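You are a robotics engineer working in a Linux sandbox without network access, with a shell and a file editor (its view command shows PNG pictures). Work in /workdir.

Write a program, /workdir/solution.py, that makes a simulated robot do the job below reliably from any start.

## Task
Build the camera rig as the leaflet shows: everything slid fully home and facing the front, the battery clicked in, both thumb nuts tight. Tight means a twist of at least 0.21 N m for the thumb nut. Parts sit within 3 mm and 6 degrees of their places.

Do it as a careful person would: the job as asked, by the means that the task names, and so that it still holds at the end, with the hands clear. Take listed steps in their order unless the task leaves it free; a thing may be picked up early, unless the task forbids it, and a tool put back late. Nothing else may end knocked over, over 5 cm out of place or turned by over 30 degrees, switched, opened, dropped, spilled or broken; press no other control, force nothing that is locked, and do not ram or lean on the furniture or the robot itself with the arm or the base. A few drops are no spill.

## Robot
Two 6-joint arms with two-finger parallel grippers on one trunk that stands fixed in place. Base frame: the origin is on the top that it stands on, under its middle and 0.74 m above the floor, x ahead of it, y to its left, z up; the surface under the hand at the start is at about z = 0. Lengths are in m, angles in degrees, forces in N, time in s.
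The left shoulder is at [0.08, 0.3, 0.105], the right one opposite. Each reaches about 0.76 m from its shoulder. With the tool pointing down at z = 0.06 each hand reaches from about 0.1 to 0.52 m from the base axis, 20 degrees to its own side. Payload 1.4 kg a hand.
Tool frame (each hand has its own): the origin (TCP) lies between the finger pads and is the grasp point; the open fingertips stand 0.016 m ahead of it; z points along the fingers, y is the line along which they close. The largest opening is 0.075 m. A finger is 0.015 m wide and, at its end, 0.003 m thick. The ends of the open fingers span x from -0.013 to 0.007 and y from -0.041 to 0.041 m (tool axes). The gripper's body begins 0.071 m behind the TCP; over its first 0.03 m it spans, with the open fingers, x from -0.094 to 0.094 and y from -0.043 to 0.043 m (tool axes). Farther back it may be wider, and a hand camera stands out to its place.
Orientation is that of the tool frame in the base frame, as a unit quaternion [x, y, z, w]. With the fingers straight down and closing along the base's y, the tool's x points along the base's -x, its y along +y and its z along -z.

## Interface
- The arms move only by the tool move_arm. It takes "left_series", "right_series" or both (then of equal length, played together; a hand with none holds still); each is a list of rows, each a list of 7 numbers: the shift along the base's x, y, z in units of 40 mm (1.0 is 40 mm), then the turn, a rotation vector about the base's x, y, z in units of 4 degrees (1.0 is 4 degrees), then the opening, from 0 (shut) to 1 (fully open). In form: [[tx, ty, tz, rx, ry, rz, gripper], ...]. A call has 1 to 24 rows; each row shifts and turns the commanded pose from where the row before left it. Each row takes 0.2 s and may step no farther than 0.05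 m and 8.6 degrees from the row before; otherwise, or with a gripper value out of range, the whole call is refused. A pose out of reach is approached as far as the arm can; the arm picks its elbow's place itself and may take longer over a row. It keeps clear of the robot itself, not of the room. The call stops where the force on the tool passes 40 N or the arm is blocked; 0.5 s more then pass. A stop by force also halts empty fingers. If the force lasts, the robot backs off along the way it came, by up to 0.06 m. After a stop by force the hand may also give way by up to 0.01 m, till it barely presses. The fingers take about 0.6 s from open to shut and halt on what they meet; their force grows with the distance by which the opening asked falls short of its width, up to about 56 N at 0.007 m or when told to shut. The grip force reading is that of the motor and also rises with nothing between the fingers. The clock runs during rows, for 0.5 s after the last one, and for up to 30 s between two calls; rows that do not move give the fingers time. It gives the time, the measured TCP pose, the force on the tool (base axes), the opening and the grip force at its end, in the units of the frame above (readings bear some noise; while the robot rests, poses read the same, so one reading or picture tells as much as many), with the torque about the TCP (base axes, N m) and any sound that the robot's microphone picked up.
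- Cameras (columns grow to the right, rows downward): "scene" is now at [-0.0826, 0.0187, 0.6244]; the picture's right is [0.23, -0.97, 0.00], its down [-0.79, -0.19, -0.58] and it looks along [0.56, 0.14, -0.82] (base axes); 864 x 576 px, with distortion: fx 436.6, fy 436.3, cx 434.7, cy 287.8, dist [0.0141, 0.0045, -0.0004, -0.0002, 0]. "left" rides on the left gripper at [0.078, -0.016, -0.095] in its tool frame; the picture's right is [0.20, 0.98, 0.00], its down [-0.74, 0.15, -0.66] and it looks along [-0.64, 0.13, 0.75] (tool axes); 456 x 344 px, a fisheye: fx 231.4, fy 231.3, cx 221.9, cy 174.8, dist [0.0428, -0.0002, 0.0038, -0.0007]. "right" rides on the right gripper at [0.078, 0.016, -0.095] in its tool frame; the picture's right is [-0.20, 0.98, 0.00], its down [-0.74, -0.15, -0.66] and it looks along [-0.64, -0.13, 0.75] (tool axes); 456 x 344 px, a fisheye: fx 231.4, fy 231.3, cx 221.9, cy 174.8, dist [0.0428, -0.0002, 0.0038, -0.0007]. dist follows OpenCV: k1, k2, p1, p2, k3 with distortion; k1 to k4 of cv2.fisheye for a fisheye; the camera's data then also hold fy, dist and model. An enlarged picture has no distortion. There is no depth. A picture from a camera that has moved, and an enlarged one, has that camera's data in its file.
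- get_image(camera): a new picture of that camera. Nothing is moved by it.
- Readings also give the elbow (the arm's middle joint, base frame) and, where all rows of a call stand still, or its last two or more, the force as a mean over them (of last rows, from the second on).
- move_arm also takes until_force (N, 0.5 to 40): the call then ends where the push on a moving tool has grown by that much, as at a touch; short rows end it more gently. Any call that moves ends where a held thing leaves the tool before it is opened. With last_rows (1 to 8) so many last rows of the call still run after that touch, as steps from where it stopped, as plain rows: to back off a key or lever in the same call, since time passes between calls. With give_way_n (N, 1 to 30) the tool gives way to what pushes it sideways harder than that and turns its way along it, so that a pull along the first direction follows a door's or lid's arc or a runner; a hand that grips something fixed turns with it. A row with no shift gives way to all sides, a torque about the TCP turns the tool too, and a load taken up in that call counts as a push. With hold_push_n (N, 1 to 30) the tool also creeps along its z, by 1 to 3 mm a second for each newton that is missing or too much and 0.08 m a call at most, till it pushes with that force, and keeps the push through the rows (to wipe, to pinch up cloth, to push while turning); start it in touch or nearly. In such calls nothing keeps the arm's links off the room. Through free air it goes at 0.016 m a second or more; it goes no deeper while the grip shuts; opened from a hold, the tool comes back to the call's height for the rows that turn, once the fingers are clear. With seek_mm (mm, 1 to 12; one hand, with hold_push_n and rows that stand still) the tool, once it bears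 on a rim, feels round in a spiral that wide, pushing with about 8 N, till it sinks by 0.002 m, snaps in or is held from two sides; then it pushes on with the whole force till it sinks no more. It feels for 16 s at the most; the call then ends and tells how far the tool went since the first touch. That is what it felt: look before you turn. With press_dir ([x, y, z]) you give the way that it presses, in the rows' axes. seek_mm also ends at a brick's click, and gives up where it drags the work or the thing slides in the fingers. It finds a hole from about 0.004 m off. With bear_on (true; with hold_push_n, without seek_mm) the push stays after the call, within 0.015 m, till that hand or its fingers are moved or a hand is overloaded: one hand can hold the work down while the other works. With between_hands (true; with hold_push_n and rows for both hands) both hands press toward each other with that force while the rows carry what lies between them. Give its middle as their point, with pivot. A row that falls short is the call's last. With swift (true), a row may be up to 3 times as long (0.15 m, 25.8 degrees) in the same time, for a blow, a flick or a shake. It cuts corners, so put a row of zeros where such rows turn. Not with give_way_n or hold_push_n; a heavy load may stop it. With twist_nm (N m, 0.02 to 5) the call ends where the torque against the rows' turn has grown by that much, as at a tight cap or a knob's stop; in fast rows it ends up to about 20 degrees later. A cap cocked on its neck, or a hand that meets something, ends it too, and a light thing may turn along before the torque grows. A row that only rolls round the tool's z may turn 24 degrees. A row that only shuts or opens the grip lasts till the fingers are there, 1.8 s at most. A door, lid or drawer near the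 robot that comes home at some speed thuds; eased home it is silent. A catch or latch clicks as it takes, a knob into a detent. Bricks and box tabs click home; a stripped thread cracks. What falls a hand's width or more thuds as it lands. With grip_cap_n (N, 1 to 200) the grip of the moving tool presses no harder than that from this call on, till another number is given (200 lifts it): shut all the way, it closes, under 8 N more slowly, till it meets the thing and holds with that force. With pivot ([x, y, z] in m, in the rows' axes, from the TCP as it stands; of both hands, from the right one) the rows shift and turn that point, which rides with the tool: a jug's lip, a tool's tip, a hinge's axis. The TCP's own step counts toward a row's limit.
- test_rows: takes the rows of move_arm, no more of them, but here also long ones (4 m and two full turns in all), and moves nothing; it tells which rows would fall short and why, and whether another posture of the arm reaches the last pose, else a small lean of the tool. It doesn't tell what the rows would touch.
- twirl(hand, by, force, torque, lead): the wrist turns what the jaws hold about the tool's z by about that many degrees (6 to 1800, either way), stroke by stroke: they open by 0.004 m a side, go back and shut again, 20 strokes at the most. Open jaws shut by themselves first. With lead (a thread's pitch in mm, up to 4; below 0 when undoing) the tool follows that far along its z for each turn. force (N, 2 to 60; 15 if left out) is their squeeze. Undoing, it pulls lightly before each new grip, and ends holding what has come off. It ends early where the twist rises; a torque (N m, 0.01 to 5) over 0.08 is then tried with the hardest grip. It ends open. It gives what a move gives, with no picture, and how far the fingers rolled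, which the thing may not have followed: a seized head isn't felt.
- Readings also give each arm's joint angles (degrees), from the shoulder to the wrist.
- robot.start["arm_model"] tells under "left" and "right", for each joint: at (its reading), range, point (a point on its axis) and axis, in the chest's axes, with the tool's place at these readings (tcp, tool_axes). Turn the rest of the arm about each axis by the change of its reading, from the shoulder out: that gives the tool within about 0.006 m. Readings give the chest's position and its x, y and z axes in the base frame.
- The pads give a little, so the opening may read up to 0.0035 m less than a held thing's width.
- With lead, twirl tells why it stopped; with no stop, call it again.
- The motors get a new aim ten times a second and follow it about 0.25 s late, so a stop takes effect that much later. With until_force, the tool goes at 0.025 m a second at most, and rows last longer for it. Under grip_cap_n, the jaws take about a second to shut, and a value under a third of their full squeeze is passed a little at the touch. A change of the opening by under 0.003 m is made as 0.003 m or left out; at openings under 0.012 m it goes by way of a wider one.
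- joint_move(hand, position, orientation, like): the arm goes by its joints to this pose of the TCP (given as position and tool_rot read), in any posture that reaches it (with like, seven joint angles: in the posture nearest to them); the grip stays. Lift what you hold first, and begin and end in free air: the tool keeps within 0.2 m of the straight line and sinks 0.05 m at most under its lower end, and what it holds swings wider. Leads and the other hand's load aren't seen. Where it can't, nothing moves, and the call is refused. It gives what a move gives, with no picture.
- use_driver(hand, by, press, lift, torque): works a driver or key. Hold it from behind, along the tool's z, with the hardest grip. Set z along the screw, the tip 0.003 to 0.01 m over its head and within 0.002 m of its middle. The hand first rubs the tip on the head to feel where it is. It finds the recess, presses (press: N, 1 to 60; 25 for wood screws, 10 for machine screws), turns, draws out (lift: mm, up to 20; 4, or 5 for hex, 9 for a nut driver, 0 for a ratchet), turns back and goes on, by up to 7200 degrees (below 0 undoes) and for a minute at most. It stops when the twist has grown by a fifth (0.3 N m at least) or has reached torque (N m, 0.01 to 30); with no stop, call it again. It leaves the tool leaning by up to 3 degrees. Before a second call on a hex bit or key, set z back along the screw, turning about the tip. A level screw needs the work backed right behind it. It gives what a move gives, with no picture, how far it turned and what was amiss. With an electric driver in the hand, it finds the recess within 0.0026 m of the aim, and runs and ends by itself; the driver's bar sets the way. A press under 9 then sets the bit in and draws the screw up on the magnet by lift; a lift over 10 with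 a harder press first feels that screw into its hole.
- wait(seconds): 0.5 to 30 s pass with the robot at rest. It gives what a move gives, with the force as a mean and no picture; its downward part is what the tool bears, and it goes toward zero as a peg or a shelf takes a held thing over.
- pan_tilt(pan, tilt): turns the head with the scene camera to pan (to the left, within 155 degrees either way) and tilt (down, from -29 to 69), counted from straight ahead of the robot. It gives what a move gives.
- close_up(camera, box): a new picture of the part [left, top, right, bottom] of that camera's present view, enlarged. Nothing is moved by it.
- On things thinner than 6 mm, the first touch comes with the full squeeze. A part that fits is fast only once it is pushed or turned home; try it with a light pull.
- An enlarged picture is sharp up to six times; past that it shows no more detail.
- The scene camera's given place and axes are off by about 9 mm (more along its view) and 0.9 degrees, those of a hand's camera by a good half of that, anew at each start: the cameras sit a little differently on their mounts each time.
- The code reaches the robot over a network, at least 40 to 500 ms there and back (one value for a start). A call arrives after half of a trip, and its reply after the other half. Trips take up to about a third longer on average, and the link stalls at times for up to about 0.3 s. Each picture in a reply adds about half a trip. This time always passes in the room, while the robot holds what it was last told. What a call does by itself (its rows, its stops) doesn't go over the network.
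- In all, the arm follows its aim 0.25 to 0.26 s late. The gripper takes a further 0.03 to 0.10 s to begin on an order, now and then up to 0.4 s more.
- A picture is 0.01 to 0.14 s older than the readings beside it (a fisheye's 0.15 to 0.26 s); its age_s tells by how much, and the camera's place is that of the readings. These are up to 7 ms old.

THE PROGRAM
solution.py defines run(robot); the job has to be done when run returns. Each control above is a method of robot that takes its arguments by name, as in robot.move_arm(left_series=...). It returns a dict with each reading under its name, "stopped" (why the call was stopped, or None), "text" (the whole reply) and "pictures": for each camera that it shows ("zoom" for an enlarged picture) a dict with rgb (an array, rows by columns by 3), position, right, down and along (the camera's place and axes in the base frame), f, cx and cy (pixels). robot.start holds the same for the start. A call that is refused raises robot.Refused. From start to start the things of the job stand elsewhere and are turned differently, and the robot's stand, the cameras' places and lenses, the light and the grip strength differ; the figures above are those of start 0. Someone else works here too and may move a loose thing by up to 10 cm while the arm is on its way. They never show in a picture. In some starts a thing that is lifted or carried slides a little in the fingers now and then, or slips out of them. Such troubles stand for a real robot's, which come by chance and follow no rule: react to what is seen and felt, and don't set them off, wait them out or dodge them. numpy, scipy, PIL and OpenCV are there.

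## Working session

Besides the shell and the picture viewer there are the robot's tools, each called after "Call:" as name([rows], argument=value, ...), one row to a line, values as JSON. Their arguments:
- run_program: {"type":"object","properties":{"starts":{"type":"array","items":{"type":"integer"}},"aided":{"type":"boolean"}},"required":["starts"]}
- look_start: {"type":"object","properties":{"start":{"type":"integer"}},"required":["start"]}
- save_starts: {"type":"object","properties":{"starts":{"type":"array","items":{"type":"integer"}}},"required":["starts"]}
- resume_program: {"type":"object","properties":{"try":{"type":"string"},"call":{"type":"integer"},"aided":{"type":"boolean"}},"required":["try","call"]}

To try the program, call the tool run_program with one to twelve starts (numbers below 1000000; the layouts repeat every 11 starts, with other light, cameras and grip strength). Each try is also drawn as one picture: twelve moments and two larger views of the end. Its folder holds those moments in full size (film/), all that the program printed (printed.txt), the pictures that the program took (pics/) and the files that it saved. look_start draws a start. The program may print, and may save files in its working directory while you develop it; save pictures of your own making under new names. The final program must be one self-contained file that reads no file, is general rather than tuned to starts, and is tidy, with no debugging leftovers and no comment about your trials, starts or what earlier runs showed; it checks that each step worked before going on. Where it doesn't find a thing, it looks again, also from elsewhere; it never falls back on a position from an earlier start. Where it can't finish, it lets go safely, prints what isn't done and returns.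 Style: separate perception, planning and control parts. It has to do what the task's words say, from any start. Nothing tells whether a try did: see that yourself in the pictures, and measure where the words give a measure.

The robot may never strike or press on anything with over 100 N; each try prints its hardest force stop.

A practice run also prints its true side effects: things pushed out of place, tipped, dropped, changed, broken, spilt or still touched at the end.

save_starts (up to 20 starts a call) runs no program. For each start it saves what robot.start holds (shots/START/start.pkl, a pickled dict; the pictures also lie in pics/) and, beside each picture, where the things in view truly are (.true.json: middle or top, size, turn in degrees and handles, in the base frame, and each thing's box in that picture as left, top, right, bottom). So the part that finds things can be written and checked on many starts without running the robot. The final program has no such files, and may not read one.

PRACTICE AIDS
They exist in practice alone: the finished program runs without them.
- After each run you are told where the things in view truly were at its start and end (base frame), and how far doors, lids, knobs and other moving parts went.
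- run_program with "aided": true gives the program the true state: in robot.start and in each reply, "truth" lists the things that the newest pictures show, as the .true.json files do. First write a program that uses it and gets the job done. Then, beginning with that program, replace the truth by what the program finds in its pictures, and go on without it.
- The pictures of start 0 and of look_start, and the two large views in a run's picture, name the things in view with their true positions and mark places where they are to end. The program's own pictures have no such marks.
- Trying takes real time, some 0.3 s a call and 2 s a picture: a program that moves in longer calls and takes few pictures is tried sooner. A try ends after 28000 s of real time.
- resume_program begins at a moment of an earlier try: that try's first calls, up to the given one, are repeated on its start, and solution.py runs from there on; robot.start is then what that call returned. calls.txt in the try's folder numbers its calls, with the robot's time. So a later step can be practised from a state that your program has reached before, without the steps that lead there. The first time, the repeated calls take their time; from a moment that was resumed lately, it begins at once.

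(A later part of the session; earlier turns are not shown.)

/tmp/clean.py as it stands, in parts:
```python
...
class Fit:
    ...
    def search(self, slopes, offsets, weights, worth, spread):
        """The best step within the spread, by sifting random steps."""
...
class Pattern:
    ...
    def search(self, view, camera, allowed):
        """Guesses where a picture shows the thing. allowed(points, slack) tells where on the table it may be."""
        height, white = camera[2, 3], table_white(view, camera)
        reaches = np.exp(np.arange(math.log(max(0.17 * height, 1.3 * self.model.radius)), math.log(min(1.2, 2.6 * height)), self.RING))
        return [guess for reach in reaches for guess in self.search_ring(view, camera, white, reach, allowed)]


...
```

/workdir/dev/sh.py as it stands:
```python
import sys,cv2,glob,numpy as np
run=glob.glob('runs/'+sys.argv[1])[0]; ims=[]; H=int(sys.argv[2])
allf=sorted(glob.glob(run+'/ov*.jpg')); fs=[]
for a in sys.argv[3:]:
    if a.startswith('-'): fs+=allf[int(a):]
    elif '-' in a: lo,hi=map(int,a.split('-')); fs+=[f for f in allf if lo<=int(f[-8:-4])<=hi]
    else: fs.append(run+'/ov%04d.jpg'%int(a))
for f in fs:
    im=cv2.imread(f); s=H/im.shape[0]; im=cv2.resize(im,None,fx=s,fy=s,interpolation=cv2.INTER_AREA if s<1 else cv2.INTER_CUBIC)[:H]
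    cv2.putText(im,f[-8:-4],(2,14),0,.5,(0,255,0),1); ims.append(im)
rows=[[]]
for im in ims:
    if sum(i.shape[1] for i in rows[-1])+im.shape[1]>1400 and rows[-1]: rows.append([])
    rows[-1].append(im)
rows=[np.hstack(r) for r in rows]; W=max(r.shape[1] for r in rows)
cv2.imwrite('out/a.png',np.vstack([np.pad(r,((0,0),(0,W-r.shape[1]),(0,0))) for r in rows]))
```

```bash
cd /workdir; sed -n '/^class Body/,$p' src/e_belief.py; grep -n "TROUBLE" runs/085_start161/log.txt; sed -n '/===== right grip/,/===== top bar/p' runs/085_start161/log.txt | cut -c1-150 | grep -vE "^\S+\s+(see|trials) " | head -120
```

```text
class Body(Frame):
    """One of the things. `grasp` tells how it is held and `joint` where it has been fitted.

    A thing is `astray` till it is found, and `tumbled` if it may lie in any way.
    Its `certainty` is the evidence against its facing another way.
    `found_from` is the eye that found it, till a look from another side has borne that out.
    """

    def __init__(self, belief, kind, local, deviations):
        super().__init__(belief, None, local, deviations)
        self.kind, self.model = kind, MODELS[kind]
        self.grasp, self.pressed_to, self.joint, self.setbacks = None, 0.0, None, 0
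        self.astray, self.tumbled, self.certainty, self.found_from = True, False, 0.0, None

    def relabel(self, symmetry):
        super().relabel(symmetry)
        if self.grasp is not None:
            self.grasp = self.grasp._replace(tool=inv(symmetry) @ self.grasp.tool)

    def centre(self):
        return apply(self.pose(), self.model.centre)

    def pieces(self):
        """The thing's shape; foam is as flat as the fingers press it."""
        if self.grasp is None or not self.grasp.pinch.soft:
            return [(self.model, np.eye(4))]
        axes, share = pose(self.model.centre, self.grasp.tool[:3, :3]), (self.pressed_to + 0.6 * MM) / self.grasp.width()
        return [(self.model, axes @ np.diag([1, np.clip(share, 0.4, 1), 1, 1]) @ inv(axes))]

    def level_axes(self):
        """Axes at the thing's middle that lie like those of the base."""
        return pose(self.model.centre, self.pose()[:3, :3].T)

    def was_seen(self):
        return self.centre()[2] > -0.5

    def play(self):
        """How the thing may have moved unseen: in the fingers, on its host or on the table."""
        if self.grasp is not None:
            return scatter(spread_of([4, 0.1, 4], [0.2, 7, 0.2]), self.grasp.pads())
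        if self.parent is not None:
            way = 0.0 if self.joint is None else np.abs(self.joint.way)
            return scatter(spread_of(1 + 3 * way, 1.5), pose(self.model.centre))
        return scatter(spread_of([4, 4, 0.05], [0.05, 0.05, 4]), self.level_axes())
113:81 TROUBLE a pose is out of the left arm's reach
407:362 TROUBLE the right grip sticks on its way
451:412 TROUBLE the right grip is not to be seen in its place
561:463 TROUBLE the grip does not come into a fitting grasp
302 ===== right grip cpu 65 18:53:58
302   plan_leg grip r(0, 0, 48)50deg cost 1.2 seat
307   overlook True
312   reach [1.1 0.1 -0.1 0.1 -0.1 -0.2]
313   seize 28.4/29 55.8
315   check_load [1.6 -0.0 0.2 0.0 -0.8 -0.0]
318   check_load [1.6 -0.0 0.2 0.0 -1.1 -0.0]
324   approach [[-4.8, -0.9, 136.8]] doubt [3.6 2.4 4.1 3.9 6.4 1.3]
332   home_in 3.70
335   goes_in 0 True [[-14.0, 9.8, 112.2]] [-7.  2.  3.] w 28.4
336   slide_to     short 108.5 beside 11.1 turn 4.9 [-3.  4.  0.]
337   wiggle 3 short 87.0 beside 14.5 turn 1.4 [-8.  2.  3.] w 28.4
338   slide_to     short 85.1 beside 15.3 turn 2.8 [-1.  3.  9.]
339   wiggle 6 short 83.4 beside 15.2 turn 1.3 [-7.  2.  7.] w 28.4
340   slide_to     short 85.0 beside 15.5 turn 3.1 [ 1.  3. 10.]
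341   wiggle 9 short 81.8 beside 15.3 turn 1.2 [-9.  2. 12.] w 28.4
343   advance short 86.2 beside 15.6 turn 2.3
345   slide_to     short 85.9 beside 17.0 turn 2.7 [1. 4. 9.]
346   wiggle 3 short 86.3 beside 16.8 turn 2.0 [-5.  0.  5.] w 28.4
347   slide_to     short 86.0 beside 16.7 turn 2.7 [0. 5. 9.]
348   wiggle 6 short 84.1 beside 16.9 turn 1.6 [-6.  2.  7.] w 28.4
349   slide_to     short 85.7 beside 16.6 turn 2.7 [2. 5. 8.]
350   wiggle 9 short 82.6 beside 16.7 turn 1.4 [-10.   1.  11.] w 28.4
352   advance short 86.5 beside 16.9 turn 2.4
354   slide_to     short 87.4 beside 16.8 turn 2.9 [1. 5. 8.]
355   wiggle 3 short 87.7 beside 16.6 turn 2.3 [-6.  1.  5.] w 28.4
356   slide_to     short 87.3 beside 16.9 turn 2.8 [1. 4. 6.]
357   wiggle 6 short 85.3 beside 16.9 turn 1.3 [-8.  1.  9.] w 28.4
358   slide_to     short 86.9 beside 16.6 turn 2.7 [1. 4. 9.]
359   wiggle 9 short 83.8 beside 16.7 turn 1.1 [-9.  3. 10.] w 28.4
361   advance short 87.6 beside 17.0 turn 2.4
362 TROUBLE the right grip sticks on its way
362 ===== right grip cpu 69 18:56:51
366   check_load [1.7 -0.3 0.5 0.1 -2.8 -0.2]
372   approach [[4.2, -3.7, 135.1]] doubt [3.4 2.3 3.9 3.5 5.9 1.3]
380   home_in 3.21
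383   goes_in 0 False [[-12.4, 7.3, 120.6]] [-2.  2.  4.] w 28.4
392   home_in 18.46
393   goes_in 1 True [[17.8, 5.5, 116.1]] [1. 3. 1.] w 28.4
394   slide_to     short 77.5 beside 17.1 turn 4.9 [ 2. -1.  2.]
395   slide_to     short 43.8 beside 15.5 turn 3.1 [ 2. -3.  2.]
396   slide_to     short 19.3 beside 18.6 turn 3.2 [ 0. -2.  3.]
397   slide_to     short 1.2 beside 19.1 turn 3.6 [ 2. -1.  3.]
398   slide_to     short 1.5 beside 19.7 turn 3.8 [ 3. -0.  1.]
399   wiggle 3 short 1.1 beside 26.8 turn 5.1 [-3. -0.  5.] w 28.4
400   slide_to     short 1.6 beside 21.4 turn 3.9 [ 3. -2.  1.]
401   wiggle 6 short -0.8 beside 26.6 turn 4.7 [-4. -2.  9.] w 28.4
403   advance short 3.6 beside 34.6 turn 6.5
405   slide_to     short -1.6 beside 29.0 turn 4.8 [ 1. -3. -1.]
407   advance short -18.9 beside 42.8 turn 7.9
412   sight right grip False short -19.3 beside 43.8 turn 6.6
412 TROUBLE the right grip is not to be seen in its place
412 ===== right grip cpu 72 18:58:51
415   go_to_lookout 40 right [ 0.35 -0.04  0.18]
418   recall grip False
419   accept grip  cert 16 [0.42 0.09 0.05]
419   search right missing [] cpu 75
421   go_to_lookout 40 right [0.36 0.05 0.19]
423   bear_out grip ok
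423   plan_leg grip l(0, 0, 48)49deg cost 1.3 seat
430   accept grip  cert 16 [0.42 0.09 0.05]
430   overlook False
430   plan_leg grip l(0, 0, 48)48deg cost 1.2 seat
433   accept grip  cert 16 [0.42 0.09 0.05]
433   overlook False
433   plan_leg grip l(0, 0, 48)50deg cost 1.3 seat
437   go_to_lookout 40 left [0.4  0.08 0.19]
438   accept grip  cert 16 [0.42 0.09 0.05]
438   overlook False
438   plan_leg grip l(0, 0, 48)49deg cost 1.2 seat
441   accept grip  cert 16 [0.42 0.09 0.05]
441   overlook False
441   plan_leg grip l(0, 0, 48)50deg cost 1.3 seat
444   accept grip  cert 16 [0.42 0.09 0.05]
444   overlook False
444   plan_leg grip l(0, 0, 48)50deg cost 1.3 seat
448   go_to_lookout 40 left [0.4  0.08 0.19]
449   accept grip  cert 16 [0.42 0.09 0.05]
449   overlook False
449   plan_leg grip l(0, 0, 48)48deg cost 1.2 seat
453   go_to_lookout 40 left [0.34 0.06 0.2 ]
454   accept grip  cert 16 [0.42 0.09 0.05]
454   overlook False
454   plan_leg grip l(0, 0, 48)50deg cost 1.3 seat
457   accept grip  cert 16 [0.42 0.09 0.05]
457   overlook False
457   plan_leg grip l(0, 0, 48)49deg cost 1.3 seat
460   accept grip  cert 16 [0.42 0.09 0.05]
460   overlook False
460   plan_leg grip l(0, 0, 48)49deg cost 1.3 seat
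463   accept grip  cert 16 [0.42 0.09 0.05]
463   overlook False
463 TROUBLE the grip does not come into a fitting grasp
463 ===== right grip cpu 83 19:00:19
463   plan_leg grip l(0, 0, 65)49deg cost 1.6 seat
466   accept grip  cert 16 [0.42 0.09 0.05]
466   overlook False
466   plan_leg grip l(0, 0, 65)50deg cost 1.6 seat
469   accept grip  cert 16 [0.42 0.09 0.05]
469   overlook True
474   reach [0.4 0.3 -0.0 -0.1 -0.1 0.1]
475   seize 28.8/29 56.5
477   check_load [0.6 0.0 0.3 -0.1 -0.3 0.1]
482   check_load [0.7 0.0 0.2 -0.2 -0.1 0.2]
488   approach [[0.1, 0.6, 129.7]] doubt [0.4 0.5 0.5 0.5 0.3 1.1]
492   home_in 0.57
493   goes_in 0 True [[0.4, -1.1, 118.5]] [-2.  3.  2.] w 28.8
494   slide_to     short 92.3 beside 1.3 turn 0.4 [-2.  3.  1.]
495   slide_to     short 69.0 beside 1.0 turn 0.2 [-1.  4.  1.]
496   slide_to     short 44.3 beside 0.6 turn 0.2 [-0.  0.  1.]
497   slide_to     short 28.3 beside 0.1 turn 0.9 [-0.  0.  5.]
498   slide_to     short 3.3 beside 0.3 turn 0.1 [-1.  1.  1.]
499   slide_to     short 0.1 beside 0.6 turn 0.5 [0. 1. 2.]
501   advance short 0.7 beside 0.6 turn 0.5
506   sight right grip True short 0.3 beside 0.6 turn 0.2
506 SAVED right grip
506 ===== top bar cpu 88 19:01:35
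```

```bash
cd /workdir; sed -n '60,116p' runs/085_start161/log.txt | cut -c1-130 | grep -v trials; sed -n '/===== right grip/,/335   goes_in/p' runs/085_start161/log.txt | cut -c1-150 | head -60; ls runs/085_start161 | tr '\n' ' ' | cut -c1-1500
```

```text
47   calibrate left [-0.1, 0.2, 0.4, 2.3, 0.5, -2.6]
52   go_to_lookout 20 right [0.41 0.03 0.24]
53      see r stand 0.98 2806mm [0.1 -0.1 0.2 0.1 0.0 0.0] 
53      see r filter 0.98 220mm [0.4 -0.2 -0.3 0.0 0.0 -0.1] 
53      see r nut 1.09 157mm [0.5 0.1 -0.1 0.0 0.1 0.1] 
53      see r holder 1.03 594mm [0.3 1.1 -0.6 0.1 -0.0 -0.2] 
53      see r microphone 1.03 426mm [0.6 -0.3 -0.1 -0.1 -0.1 0.9] 
53      see r grip 1.04 90mm [-1.5 -2.0 0.1 0.0 -0.0 -0.0] WIDE
55   go_to_lookout 20 right [ 0.42 -0.01  0.24]
56      see r stand 1.08 2493mm [-0.2 -0.1 -0.2 -0.1 -0.0 0.0] 
56      see r nut 1.08 174mm [-0.0 -0.0 -0.1 -0.2 0.1 -0.0] 
57      see r nut 1.16 189mm [0.1 0.6 1.0 0.9 -0.3 -0.1] 
57   bear_out nut ok
58      see r bar 1.12 1543mm [-1.0 0.3 1.7 0.2 0.1 -0.2] 
58   bear_out bar ok
59      see r grip 1.25 350mm [0.2 -0.1 0.0 -0.0 0.3 -0.1] 
59   bear_out grip ok
59   calibrate right [-0.0, 0.4, 0.5, -0.4, 0.2, -1.2]
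59 SAVED start
59 ===== camera cpu 41 18:46:40
64   go_to_lookout 38 left [0.69 0.41 0.22]
65      see l grip 1.01 349mm [-1.9 -1.4 -2.7 -0.1 0.5 -1.2] 
66      see l hood 0.98 820mm [0.2 0.6 1.2 0.3 0.3 -0.7] 
66   bear_out hood ok
66      see l camera 1.12 1092mm [-0.9 -0.3 -0.3 -0.4 0.1 -0.0] 
66      see l stand 1.01 1528mm [0.1 0.2 0.3 0.0 -0.1 -0.0] 
68   go_to_lookout 24 left [0.18 0.   0.19]
70      see l light 1.21 491mm [0.5 -1.6 0.7 -0.5 0.2 -0.6] 
70   bear_out light ok
70      see l microphone 0.96 388mm [-0.2 -0.1 -0.3 -0.4 -0.0 0.3] 
70      see l filter 0.49 121mm [0.3 -0.3 1.4 -0.1 -0.2 -0.1]  BAD
71      see l filter 0.83 122mm [0.6 0.2 1.2 -0.1 -0.0 -0.2] 
71      see l holder 1.07 412mm [0.2 -0.4 -0.0 -0.0 -0.0 0.1] WIDE
71      see l stand 1.02 1817mm [-0.4 -1.1 -0.1 0.1 0.0 0.1] 
72   go_to_lookout 39 left [0.2  0.19 0.17]
73      see l bar 1.07 693mm [0.2 1.3 0.5 0.3 0.0 0.1] 
74      see l windshield 1.09 359mm [-1.3 3.0 2.9 -0.3 0.2 -0.3] WIDE
74   bear_out windshield ok
74      see l nut 1.14 175mm [0.0 -0.0 -0.0 -0.1 -0.2 -0.0] 
74      see l nut 0.99 186mm [0.2 0.5 -0.4 -0.1 0.2 0.1] 
74      see l stand 0.98 2604mm [-0.9 -0.5 -0.4 -0.2 0.3 0.1] 
74      see l filter 0.91 221mm [0.2 -0.1 -0.5 -0.1 -0.1 -0.1] 
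74      see l holder 0.87 486mm [0.0 0.2 -0.2 -0.1 -0.1 -0.4] 
74      see l light 0.87 449mm [-0.2 0.6 -0.9 -0.0 -0.2 0.0] 
74      see l microphone 0.96 414mm [-0.2 -0.0 -0.4 0.1 0.0 -0.2] 
74   plan_leg camera l(-38, 16, 60)50deg cost 7.1 put [ 0.27 -0.  ]
77      see l camera 1.22 762mm [-1.0 0.0 0.6 0.2 0.2 -0.1] 
77      see l battery 1.14 282mm [-0.2 -0.2 -0.1 -0.5 0.3 -0.1] 
77      see l grip 1.06 337mm [0.3 0.6 -0.1 -0.0 -0.1 -1.5] 
77      see l hood 1.21 216mm [-0.1 -0.3 -0.6 -0.1 0.2 0.0] 
77   overlook True
79      see l camera 1.15 921mm [-1.0 1.3 1.4 0.0 0.2 0.1] 
81      see l camera 1.10 835mm [-1.8 2.7 1.0 -0.0 -0.0 0.1] 
81 TROUBLE a pose is out of the left arm's reach
81 ===== camera cpu 46 18:47:24
82   plan_leg camera l(0, -15, 39.5)52deg cost 3.1 seat
85      see l camera 1.11 1173mm [0.8 -1.8 -0.4 -0.1 0.2 -0.3] 
302 ===== right grip cpu 65 18:53:58
302   plan_leg grip r(0, 0, 48)50deg cost 1.2 seat
307      see r grip 1.04 322mm [6.1 2.2 -0.7 0.3 -0.6 -0.7] 
307   overlook True
309      see r grip 1.19 288mm [-3.0 -1.0 0.6 -0.3 0.4 1.0] 
311      see r grip 1.19 269mm [-0.5 0.1 0.3 0.0 0.1 0.2] 
312   reach [1.1 0.1 -0.1 0.1 -0.1 -0.2]
313   seize 28.4/29 55.8
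315      see r grip 1.05 251mm [0.1 0.2 0.3 0.8 -0.0 -0.0] 
315   check_load [1.6 -0.0 0.2 0.0 -0.8 -0.0]
318      see r grip 1.05 248mm [0.3 -0.2 0.0 -0.1 -0.3 -0.0] 
318   check_load [1.6 -0.0 0.2 0.0 -1.1 -0.0]
319      see r stand 1.27 183mm [-0.2 1.8 0.6 0.1 0.2 -0.3] 
319      see r grip 1.11 259mm [-0.3 0.4 -0.3 0.1 0.1 0.0] 
320      see r stand 1.14 247mm [-0.4 -0.5 0.8 -0.1 0.2 0.1] 
320      see r grip 1.07 140mm [-0.1 0.0 -0.0 0.1 -0.1 -0.0] 
321      see s stand 1.09 211mm [-0.1 -0.1 -0.0 0.0 0.0 -0.1] 
321      see s grip 0.94 92mm [11.5 -7.7 11.2 -2.6 -3.8 -0.0] WIDE
323      see r stand 1.14 86mm [0.5 0.9 0.3 0.1 -0.1 0.0] 
323      see r grip 1.04 127mm [-10.6 6.4 -9.8 1.5 2.0 -0.1] 
324      see s stand 1.12 507mm [0.0 -0.1 -0.2 -0.0 0.1 -0.1] 
324      see s grip 1.00 55mm [9.2 -6.2 12.4 -3.9 -5.9 0.0] WIDE
324   approach [[-4.8, -0.9, 136.8]] doubt [3.6 2.4 4.1 3.9 6.4 1.3]
332   home_in 3.70
334      see r stand 1.02 74mm [-0.5 -0.8 0.1 -0.1 0.1 -0.0] 
334      see r grip 1.03 121mm [-10.3 6.3 -10.9 3.2 5.2 0.0] 
335      see s stand 1.08 559mm [-0.0 0.0 -0.0 -0.1 0.0 -0.0] 
335      see s grip 0.15 23mm [-0.6 0.0 0.3 0.0 0.3 0.0]  few
335   goes_in 0 True [[-14.0, 9.8, 112.2]] [-7.  2.  3.] w 28.4
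362 ===== right grip cpu 69 18:56:51
364      see r grip 1.01 201mm [-0.1 0.1 0.0 0.1 0.2 -0.0] 
366      see r grip 1.06 247mm [-0.5 1.0 -0.0 0.8 0.5 -0.0] 
366   check_load [1.7 -0.3 0.5 0.1 -2.8 -0.2]
367      see r stand 1.06 185mm [0.7 2.6 0.7 0.1 -0.1 -0.2] 
367      see r grip 1.08 259mm [-0.5 0.8 -0.3 0.3 0.4 -0.0] 
368      see r stand 1.22 229mm [-0.6 1.2 -0.0 0.1 -0.1 -0.2] 
368      see r grip 1.01 144mm [-0.2 0.4 -0.1 0.4 0.1 -0.0] 
369      see s stand 1.10 349mm [-0.1 -0.0 -0.1 0.0 0.0 -0.1] 
369      see s grip 0.89 81mm [4.4 -3.0 4.9 -1.8 -3.0 -0.0] WIDE
371      see r stand 1.11 99mm [0.6 0.4 -0.7 -0.0 0.0 0.0] 
371      see r grip 0.98 118mm [-4.2 2.8 -4.4 1.9 2.7 -0.0] 
372      see s stand 1.07 527mm [0.0 -0.1 -0.3 -0.1 0.1 -0.1] 
372      see s grip 0.98 63mm [8.7 -6.1 9.4 -3.8 -5.7 0.0] WIDE
372   approach [[4.2, -3.7, 135.1]] doubt [3.4 2.3 3.9 3.5 5.9 1.3]
380   home_in 3.21
382      see r stand 0.81 91mm [0.4 0.7 0.0 0.1 -0.1 0.0] 
382      see r grip 1.10 114mm [-8.3 5.3 -8.3 1.9 2.7 -0.0] 
383      see s stand 1.01 551mm [-0.0 0.0 -0.1 -0.0 0.1 -0.1] 
383      see s grip 0.05 27mm [-0.0 0.0 0.0 0.0 0.0 -0.0]  few
383   goes_in 0 False [[-12.4, 7.3, 120.6]] [-2.  2.  4.] w 28.4
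392   home_in 18.46
393   goes_in 1 True [[17.8, 5.5, 116.1]] [1. 3. 1.] w 28.4
394   slide_to     short 77.5 beside 17.1 turn 4.9 [ 2. -1.  2.]
395   slide_to     short 43.8 beside 15.5 turn 3.1 [ 2. -3.  2.]
396   slide_to     short 19.3 beside 18.6 turn 3.2 [ 0. -2.  3.]
397   slide_to     short 1.2 beside 19.1 turn 3.6 [ 2. -1.  3.]
398   slide_to     short 1.5 beside 19.7 turn 3.8 [ 3. -0.  1.]
399   wiggle 3 short 1.1 beside 26.8 turn 5.1 [-3. -0.  5.] w 28.4
400   slide_to     short 1.6 beside 21.4 turn 3.9 [ 3. -2.  1.]
401   wiggle 6 short -0.8 beside 26.6 turn 4.7 [-4. -2.  9.] w 28.4
calls.txt film film.png follow.pkl log.txt ov0002.jpg ov0004.jpg ov0011.jpg ov0012.jpg ov0025.jpg ov0026.jpg ov0027.jpg ov0028.jpg ov0029.jpg ov0030.jpg ov0031.jpg ov0032.jpg ov0033.jpg ov0034.jpg ov0035.jpg ov0036.jpg ov0040.jpg ov0041.jpg ov0042.jpg ov0043.jpg ov0044.jpg ov0046.jpg ov0047.jpg ov0053.jpg ov0056.jpg ov0057.jpg ov0058.jpg ov0059.jpg ov0065.jpg ov0066.jpg ov0070.jpg ov0071.jpg ov0073.jpg ov0074.jpg ov0077.jpg ov0079.jpg ov0081.jpg ov0085.jpg ov0086.jpg ov0088.jpg ov0090.jpg ov0096.jpg ov0098.jpg ov0099.jpg ov0100.jpg ov0101.jpg ov0103.jpg ov0104.jpg ov0114.jpg ov0117.jpg ov0118.jpg ov0121.jpg ov0123.jpg ov0125.jpg ov0130.jpg ov0133.jpg ov0134.jpg ov0135.jpg ov0136.jpg ov0138.jpg ov0139.jpg ov0143.jpg ov0144.jpg ov0159.jpg ov0162.jpg ov0163.jpg ov0166.jpg ov0176.jpg ov0177.jpg ov0178.jpg ov0180.jpg ov0181.jpg ov0183.jpg ov0185.jpg ov0191.jpg ov0194.jpg ov0195.jpg ov0200.jpg ov0202.jpg ov0208.jpg ov0212.jpg ov0213.jpg ov0220.jpg ov0223.jpg ov0225.jpg ov0227.jpg ov0231.jpg ov0234.jpg ov0235.jpg ov0236.jpg ov0237.jpg ov0239.jpg ov0240.jpg ov0247.jpg ov0250.jpg ov0251.jpg ov0254.jpg ov0256.jpg ov0258.jpg ov0266.jpg ov0269.jpg ov0270.jpg ov0271.jpg ov0272.jpg ov0274.jpg ov0275.jpg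 ov0281.jpg ov0282.jpg ov0298.jpg ov0301.jpg ov0302.jpg ov0307.jpg ov0309.jpg ov0311.jpg ov0315.jpg ov0318.jpg ov0319.jpg ov0320.jpg ov0321.jpg ov0323.jpg ov0324.jpg ov0334.jpg ov0335.jpg ov0344.jpg ov0353.jpg ov0362.jpg ov0364.jpg ov0366.jpg ov0367.jpg ov0368.jpg ov0369.jpg ov0371.jpg ov037
```

```bash
cd /workdir; python3 dev/sh.py '085_start161' 420 319 320 321 323 324 335
```

```text
(no output)
```

View /workdir/out/a.png

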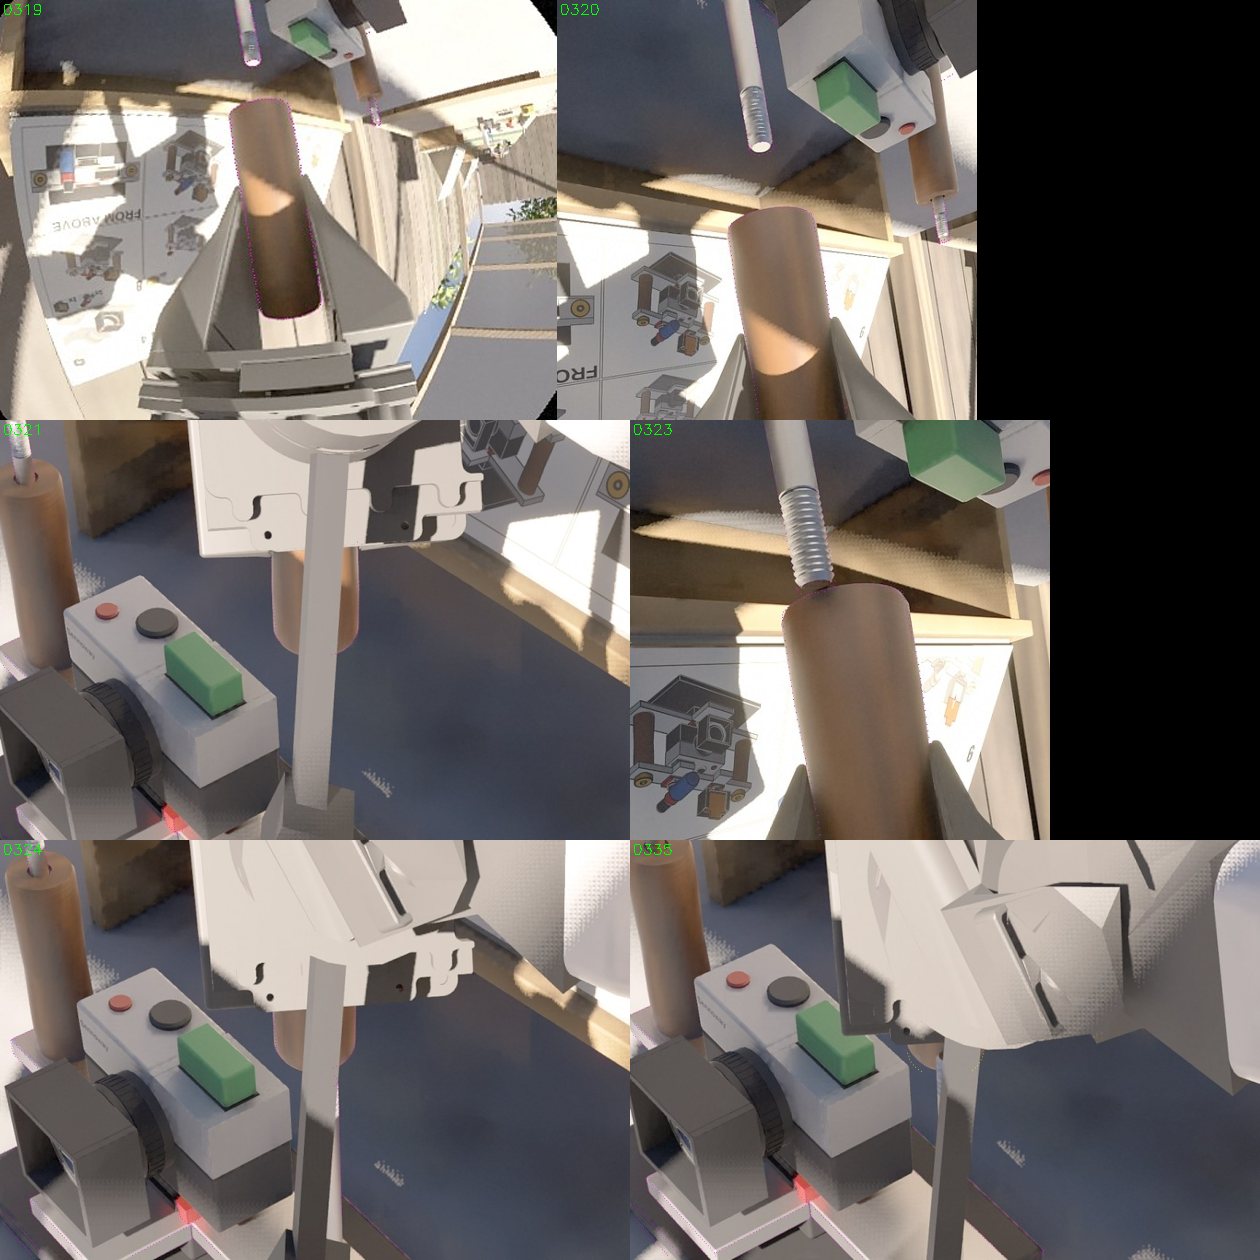

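```bash
cd /workdir; sed -n '/===== windshield/,$p' runs/085_start163/log.txt | cut -c1-140 | grep -vE "^\S+\s+(see|trials) " | head -90; grep -h "goes_in . True\|goes_in .. True" runs/08[2345]*/log.txt | python3 -c "
import sys,re,numpy as np
v=[]
for l in sys.stdin:
    m=re.search(r'True (\[\[.*?\]\])',l)
    if m: v.append(eval(m[1]))
b=sorted([round(max(abs(p[0]) for p in x),1) for x in v])[-25:]
print(len(v),b)"
```

```text
876 ===== windshield cpu 126 19:19:58
876   plan_leg windshield l(0, -2, 15.5)0deg cost 5.1 put [ 0.12 -0.03]
878   overlook True
884   reach [0.4 0.8 -0.1 -0.3 0.3 0.2]
885   seize 21.1/31 15.1
891   check_load [0.8 0.1 -0.2 -0.1 0.6 -0.3]
896   check_load [1.0 0.1 -0.2 -0.2 -0.1 -0.2]
904   plan_leg windshield r(0, -2, 15.5)15deg cost 2.3 seat
911   overlook True
916   reach [-0.4 0.4 0.0 0.2 0.4 0.2]
926   close_to 29.1 -> 29.2
926   seize 29.2/31 2
931   check_load [-1.3 -0.1 1.7 0.3 0.6 -0.5]
938   check_load [-1.0 -0.1 1.1 0.3 0.6 -0.5]
941   study [[-3.0, -60.8, -2.3]] [0. 0. 0.]
944   study [[1.2, -49.2, -4.1]] [0. 0. 0.]
944   approach [[1.2, -49.2, -4.1]] doubt [0.6 0.3 0.4 0.4 1.4 0.4]
952   home_in 1.44
954   study [[0.3, -44.2, 0.6]] [0. 0. 0.]
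955   move_in [[0.4, -28.1, 0.3]] [-3. -2. -0.] w 29.0
959   sight windshield True short 27.8 beside 0.3 turn 1.0 askew 1.0
961   slide_to     short 11.9 beside 2.2 turn 2.5 [-4. -2.  1.]
962   slide_to     short -0.9 beside 2.3 turn 1.9 [-3. -3. -0.]
965   sight windshield True short -1.3 beside 1.0 turn 2.9 askew 2.7
969   sight windshield True short -0.0 beside 0.6 turn 1.4 askew 1.0
973   sight camera True short -0.4 beside 0.9 turn 0.5
974   sight hood True short 1.0 beside 1.4 turn 0.6
975   sight light True short 0.5 beside 0.6 turn 1.1
976   sight microphone True short 1.8 beside 1.3 turn 0.8
977   sight filter True short -1.0 beside 0.9 turn 1.8
978   sight windshield True short 1.3 beside 1.1 turn 1.5 askew 2.6
981   go_to_lookout 40 right [0.3  0.05 0.24]
983   sight windshield True short 1.8 beside 2.5 turn 2.1 askew 3.4
983   has_shifted True
983 SAVED windshield
983 ===== windshield cpu 152 19:24:24
996   home_in 0.90
996   reach [0.2 0.9 0.2 -0.2 0.1 -0.1]
997   regrasp short 0.8 beside 2.3 turn 2.5 w 30.4
998   slide_to     short -0.1 beside 2.1 turn 0.7 [ 4. -4.  2.]
1002   home_in 2.87
1008   sight windshield True short 3.4 beside 1.4 turn 0.7 askew 1.0
1010   go_to_lookout 40 left [0.31 0.08 0.26]
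1012   sight windshield True short 4.4 beside 0.3 turn 0.3 askew 1.2
1012 TROUBLE the windshield does not sit as it should
1012 ===== windshield cpu 157 19:25:33
1019   reach [0.7 0.6 0.4 -0.2 0.1 0.1]
1020   regrasp short 3.8 beside 1.3 turn 0.4 w 30.8
1021   slide_to     short -1.9 beside 2.7 turn 1.0 [-1. -5. -2.]
1023   home_in 0.40
1029   sight windshield True short 5.4 beside 1.3 turn 0.7 askew 0.6
1032   go_to_lookout 39 left [0.29 0.11 0.24]
1034   sight windshield True short 8.7 beside 0.3 turn 2.5 askew 0.3
1034 TROUBLE the windshield does not sit as it should
1034 ===== windshield cpu 160 19:26:18
1041   reach [0.2 -0.3 0.3 -0.0 0.1 0.1]
1042   regrasp short 8.3 beside 2.2 turn 1.6 w 32.8
1043   slide_to     short 0.1 beside 3.0 turn 0.8 [-1. -5. -0.]
1044   slide_to     short -0.0 beside 2.7 turn 0.5 [ 1. -9.  0.]
1048   home_in 1.57
1054   sight windshield True short 3.2 beside 1.8 turn 0.6 askew 1.6
1057   go_to_lookout 40 left [0.31 0.18 0.2 ]
1059   sight windshield True short 2.7 beside 1.5 turn 0.6 askew 1.1
1059 TROUBLE the windshield does not sit as it should
1061 FINISHED ['camera', 'battery', 'hood', 'left grip', 'right grip', 'top bar', 'left nut', 'right nut', 'light', 'microphone', 'filter'] 
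265 [0.9, 1.0, 1.0, 1.0, 1.0, 1.0, 1.0, 1.0, 1.0, 1.0, 1.0, 1.0, 1.0, 1.0, 1.1, 1.1, 1.1, 1.1, 1.1, 1.2, 1.6, 1.7, 3.9, 14.0, 17.8]
```

```bash
cd /workdir; grep -n "MOUNTS\|KEEP_OUT\|POLE\b" src/c_models.py src/a_geometry.py src/b_solids.py; sed -n '/^POLE/,$p' src/c_models.py | head -30; grep -n "windshield" src/c_models.py; sed -n '/===== windshield/,$p' runs/085_start160/log.txt | cut -c1-140 | grep -vE "^\S+\s+(see|trials) " | head -30; ls runs/085_start160/*.pkl
```

```text
src/c_models.py:116:POLE = Model([Drum((0, 0, 0), (0, 0, 45), 52, STEEL, drawn=False), Drum((0, 0, 0), (0, 0, 560), 28, STEEL, drawn=False)])
src/c_models.py:117:MOUNTS = [Model([box((20, 100), span(side, 193, 407), (0, 66), STEEL, drawn=False)]) for side in SIDES]
src/c_models.py:118:KEEP_OUT = MOUNTS + [Model([Drum((0, 0, 0), (0, 0, 50), 57, STEEL, drawn=False), Drum((0, 0, 0), (0, 0, 560), 36, STEEL, drawn=False)])]
POLE = Model([Drum((0, 0, 0), (0, 0, 45), 52, STEEL, drawn=False), Drum((0, 0, 0), (0, 0, 560), 28, STEEL, drawn=False)])
MOUNTS = [Model([box((20, 100), span(side, 193, 407), (0, 66), STEEL, drawn=False)]) for side in SIDES]
KEEP_OUT = MOUNTS + [Model([Drum((0, 0, 0), (0, 0, 50), 57, STEEL, drawn=False), Drum((0, 0, 0), (0, 0, 560), 36, STEEL, drawn=False)])]
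82:        windshield=[Drum((0, -15, 15.5), (0, 24.5, 15.5), 15.7, BLUE, bore=9.3, bevel=0),
807 ===== windshield cpu 114 19:15:48
807   plan_leg windshield l(0, -2, 15.5)10deg cost 6.5 put [ 0.15 -0.07]
810   overlook True
812   lose windshield
812 TROUBLE the windshield is not where it was
812 ===== windshield cpu 118 19:16:02
818   go_to_lookout 40 right [ 0.12 -0.1   0.2 ]
820   recall windshield False
821   accept windshield  cert 6 [0.13 0.21 0.02]
821   search right missing [] cpu 120
825   go_to_lookout 25 left [0.16 0.12 0.21]
827   bear_out windshield ok
827   plan_leg NONE
827 TROUBLE no grasp takes the windshield to its seat
827 ===== windshield cpu 122 19:16:39
833   go_to_lookout 23 right [0.19 0.04 0.2 ]
835   bear_out windshield ok
835   plan_leg NONE
835 TROUBLE no grasp takes the windshield to its seat
835 ===== windshield cpu 127 19:17:03
836   go_to_lookout 22 right [0.21 0.07 0.23]
838   bear_out windshield ok
838   plan_leg NONE
838 TROUBLE no grasp takes the windshield to its seat
838 ===== windshield cpu 128 19:17:09
839   go_to_lookout 21 right [0.23 0.08 0.19]
841   bear_out windshield ok
841   plan_leg NONE
841 TROUBLE no grasp takes the windshield to its seat
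841 ===== windshield cpu 130 19:17:16
runs/085_start160/follow.pkl
runs/085_start160/state_battery.pkl
runs/085_start160/state_camera.pkl
runs/085_start160/state_click163.pkl
runs/085_start160/state_filter.pkl
runs/085_start160/state_hood.pkl
runs/085_start160/state_left_grip.pkl
runs/085_start160/state_left_nut.pkl
runs/085_start160/state_light.pkl
runs/085_start160/state_microphone.pkl
runs/085_start160/state_right_grip.pkl
runs/085_start160/state_right_nut.pkl
runs/085_start160/state_start.pkl
runs/085_start160/state_tighten388.pkl
runs/085_start160/state_tighten548.pkl
runs/085_start160/state_top_bar.pkl
```

```bash
cd /workdir; grep -n "def load" -A22 dev/hooks.py; ls runs/085_start160/ov08[2-3]*; python3 dev/sh.py '085_start160' 450 820-835
```

```text
91:def load(path):
92-    with open(path, 'rb') as f: ROBOT.n = pickle.load(f); return U(f).load()
93-_init = Sighting.__init__
94-SHOTS = [0]
95-def _sight(s, world, view, camera, frame, pieces, leeway=0.0):
96-    _init(s, world, view, camera, frame, pieces, leeway)
97-    s.view, s.name = view, getattr(frame, 'kind', 'tool')
98-    if s.length > 0 and CFG.get('draw', 1):
99-        cams, poses = s.fit.place(s.fit.x); s.px = Edges(view, cams[0], s.fit.models, poses, s.fit.wanted, 3, 1500).pixels
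100-Sighting.__init__ = _sight
101-def _seen(s, w, view, camera, body, tell=True):
102-    if s.length > 0 and CFG.get('draw', 1):
103-        if not hasattr(view, 'ov'): view.ov = (255 * (view.rgb[:, :, ::-1] / 255.) ** .6).astype('u1').copy(); view.n = ROBOT.n
104-        for x, y in np.rint(s.px).astype(int):
105-            if 0 <= y < view.ov.shape[0] and 0 <= x < view.ov.shape[1]: view.ov[y, x] = (255, 0, 255) if s.good else (0, 255, 255)
106-        cv2.imwrite(f'ov{view.n:04d}.jpg', view.ov, [1, 88])
107-    if s.length > 0 and tell: say('     see', camera.name[0], s.name, f'{s.score:.2f} {s.length*1e3:.0f}mm', s.fit.x, 'WIDE' * (np.ndim(s.leeway) > 0) + ('' if s.good else ' BAD' if s.shown else ' few'))
108-spy(World, 'best_sighting', _seen)
109-def _dump(s, w, view, camera, body):
110-    if body.kind == CFG.get('dump') and s.shown:
111-        with open(f'dump{ROBOT.n:04d}.pkl', 'wb') as f: pickle.dump(ROBOT.n, f); P(f).dump((w, view, camera, body, cv2.imencode('.jpg', view.rgb, [1, 97])[1]))
112-spy(World, 'best_sighting', _dump)
113-spy(Finder, 'bear_out', lambda r, s, c, b: (b.kind, 'lost' if b.astray else 'ok' if b.found_from is None else 'open'))
runs/085_start160/ov0821.jpg
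runs/085_start160/ov0827.jpg
runs/085_start160/ov0835.jpg
runs/085_start160/ov0837.jpg
runs/085_start160/ov0838.jpg
```

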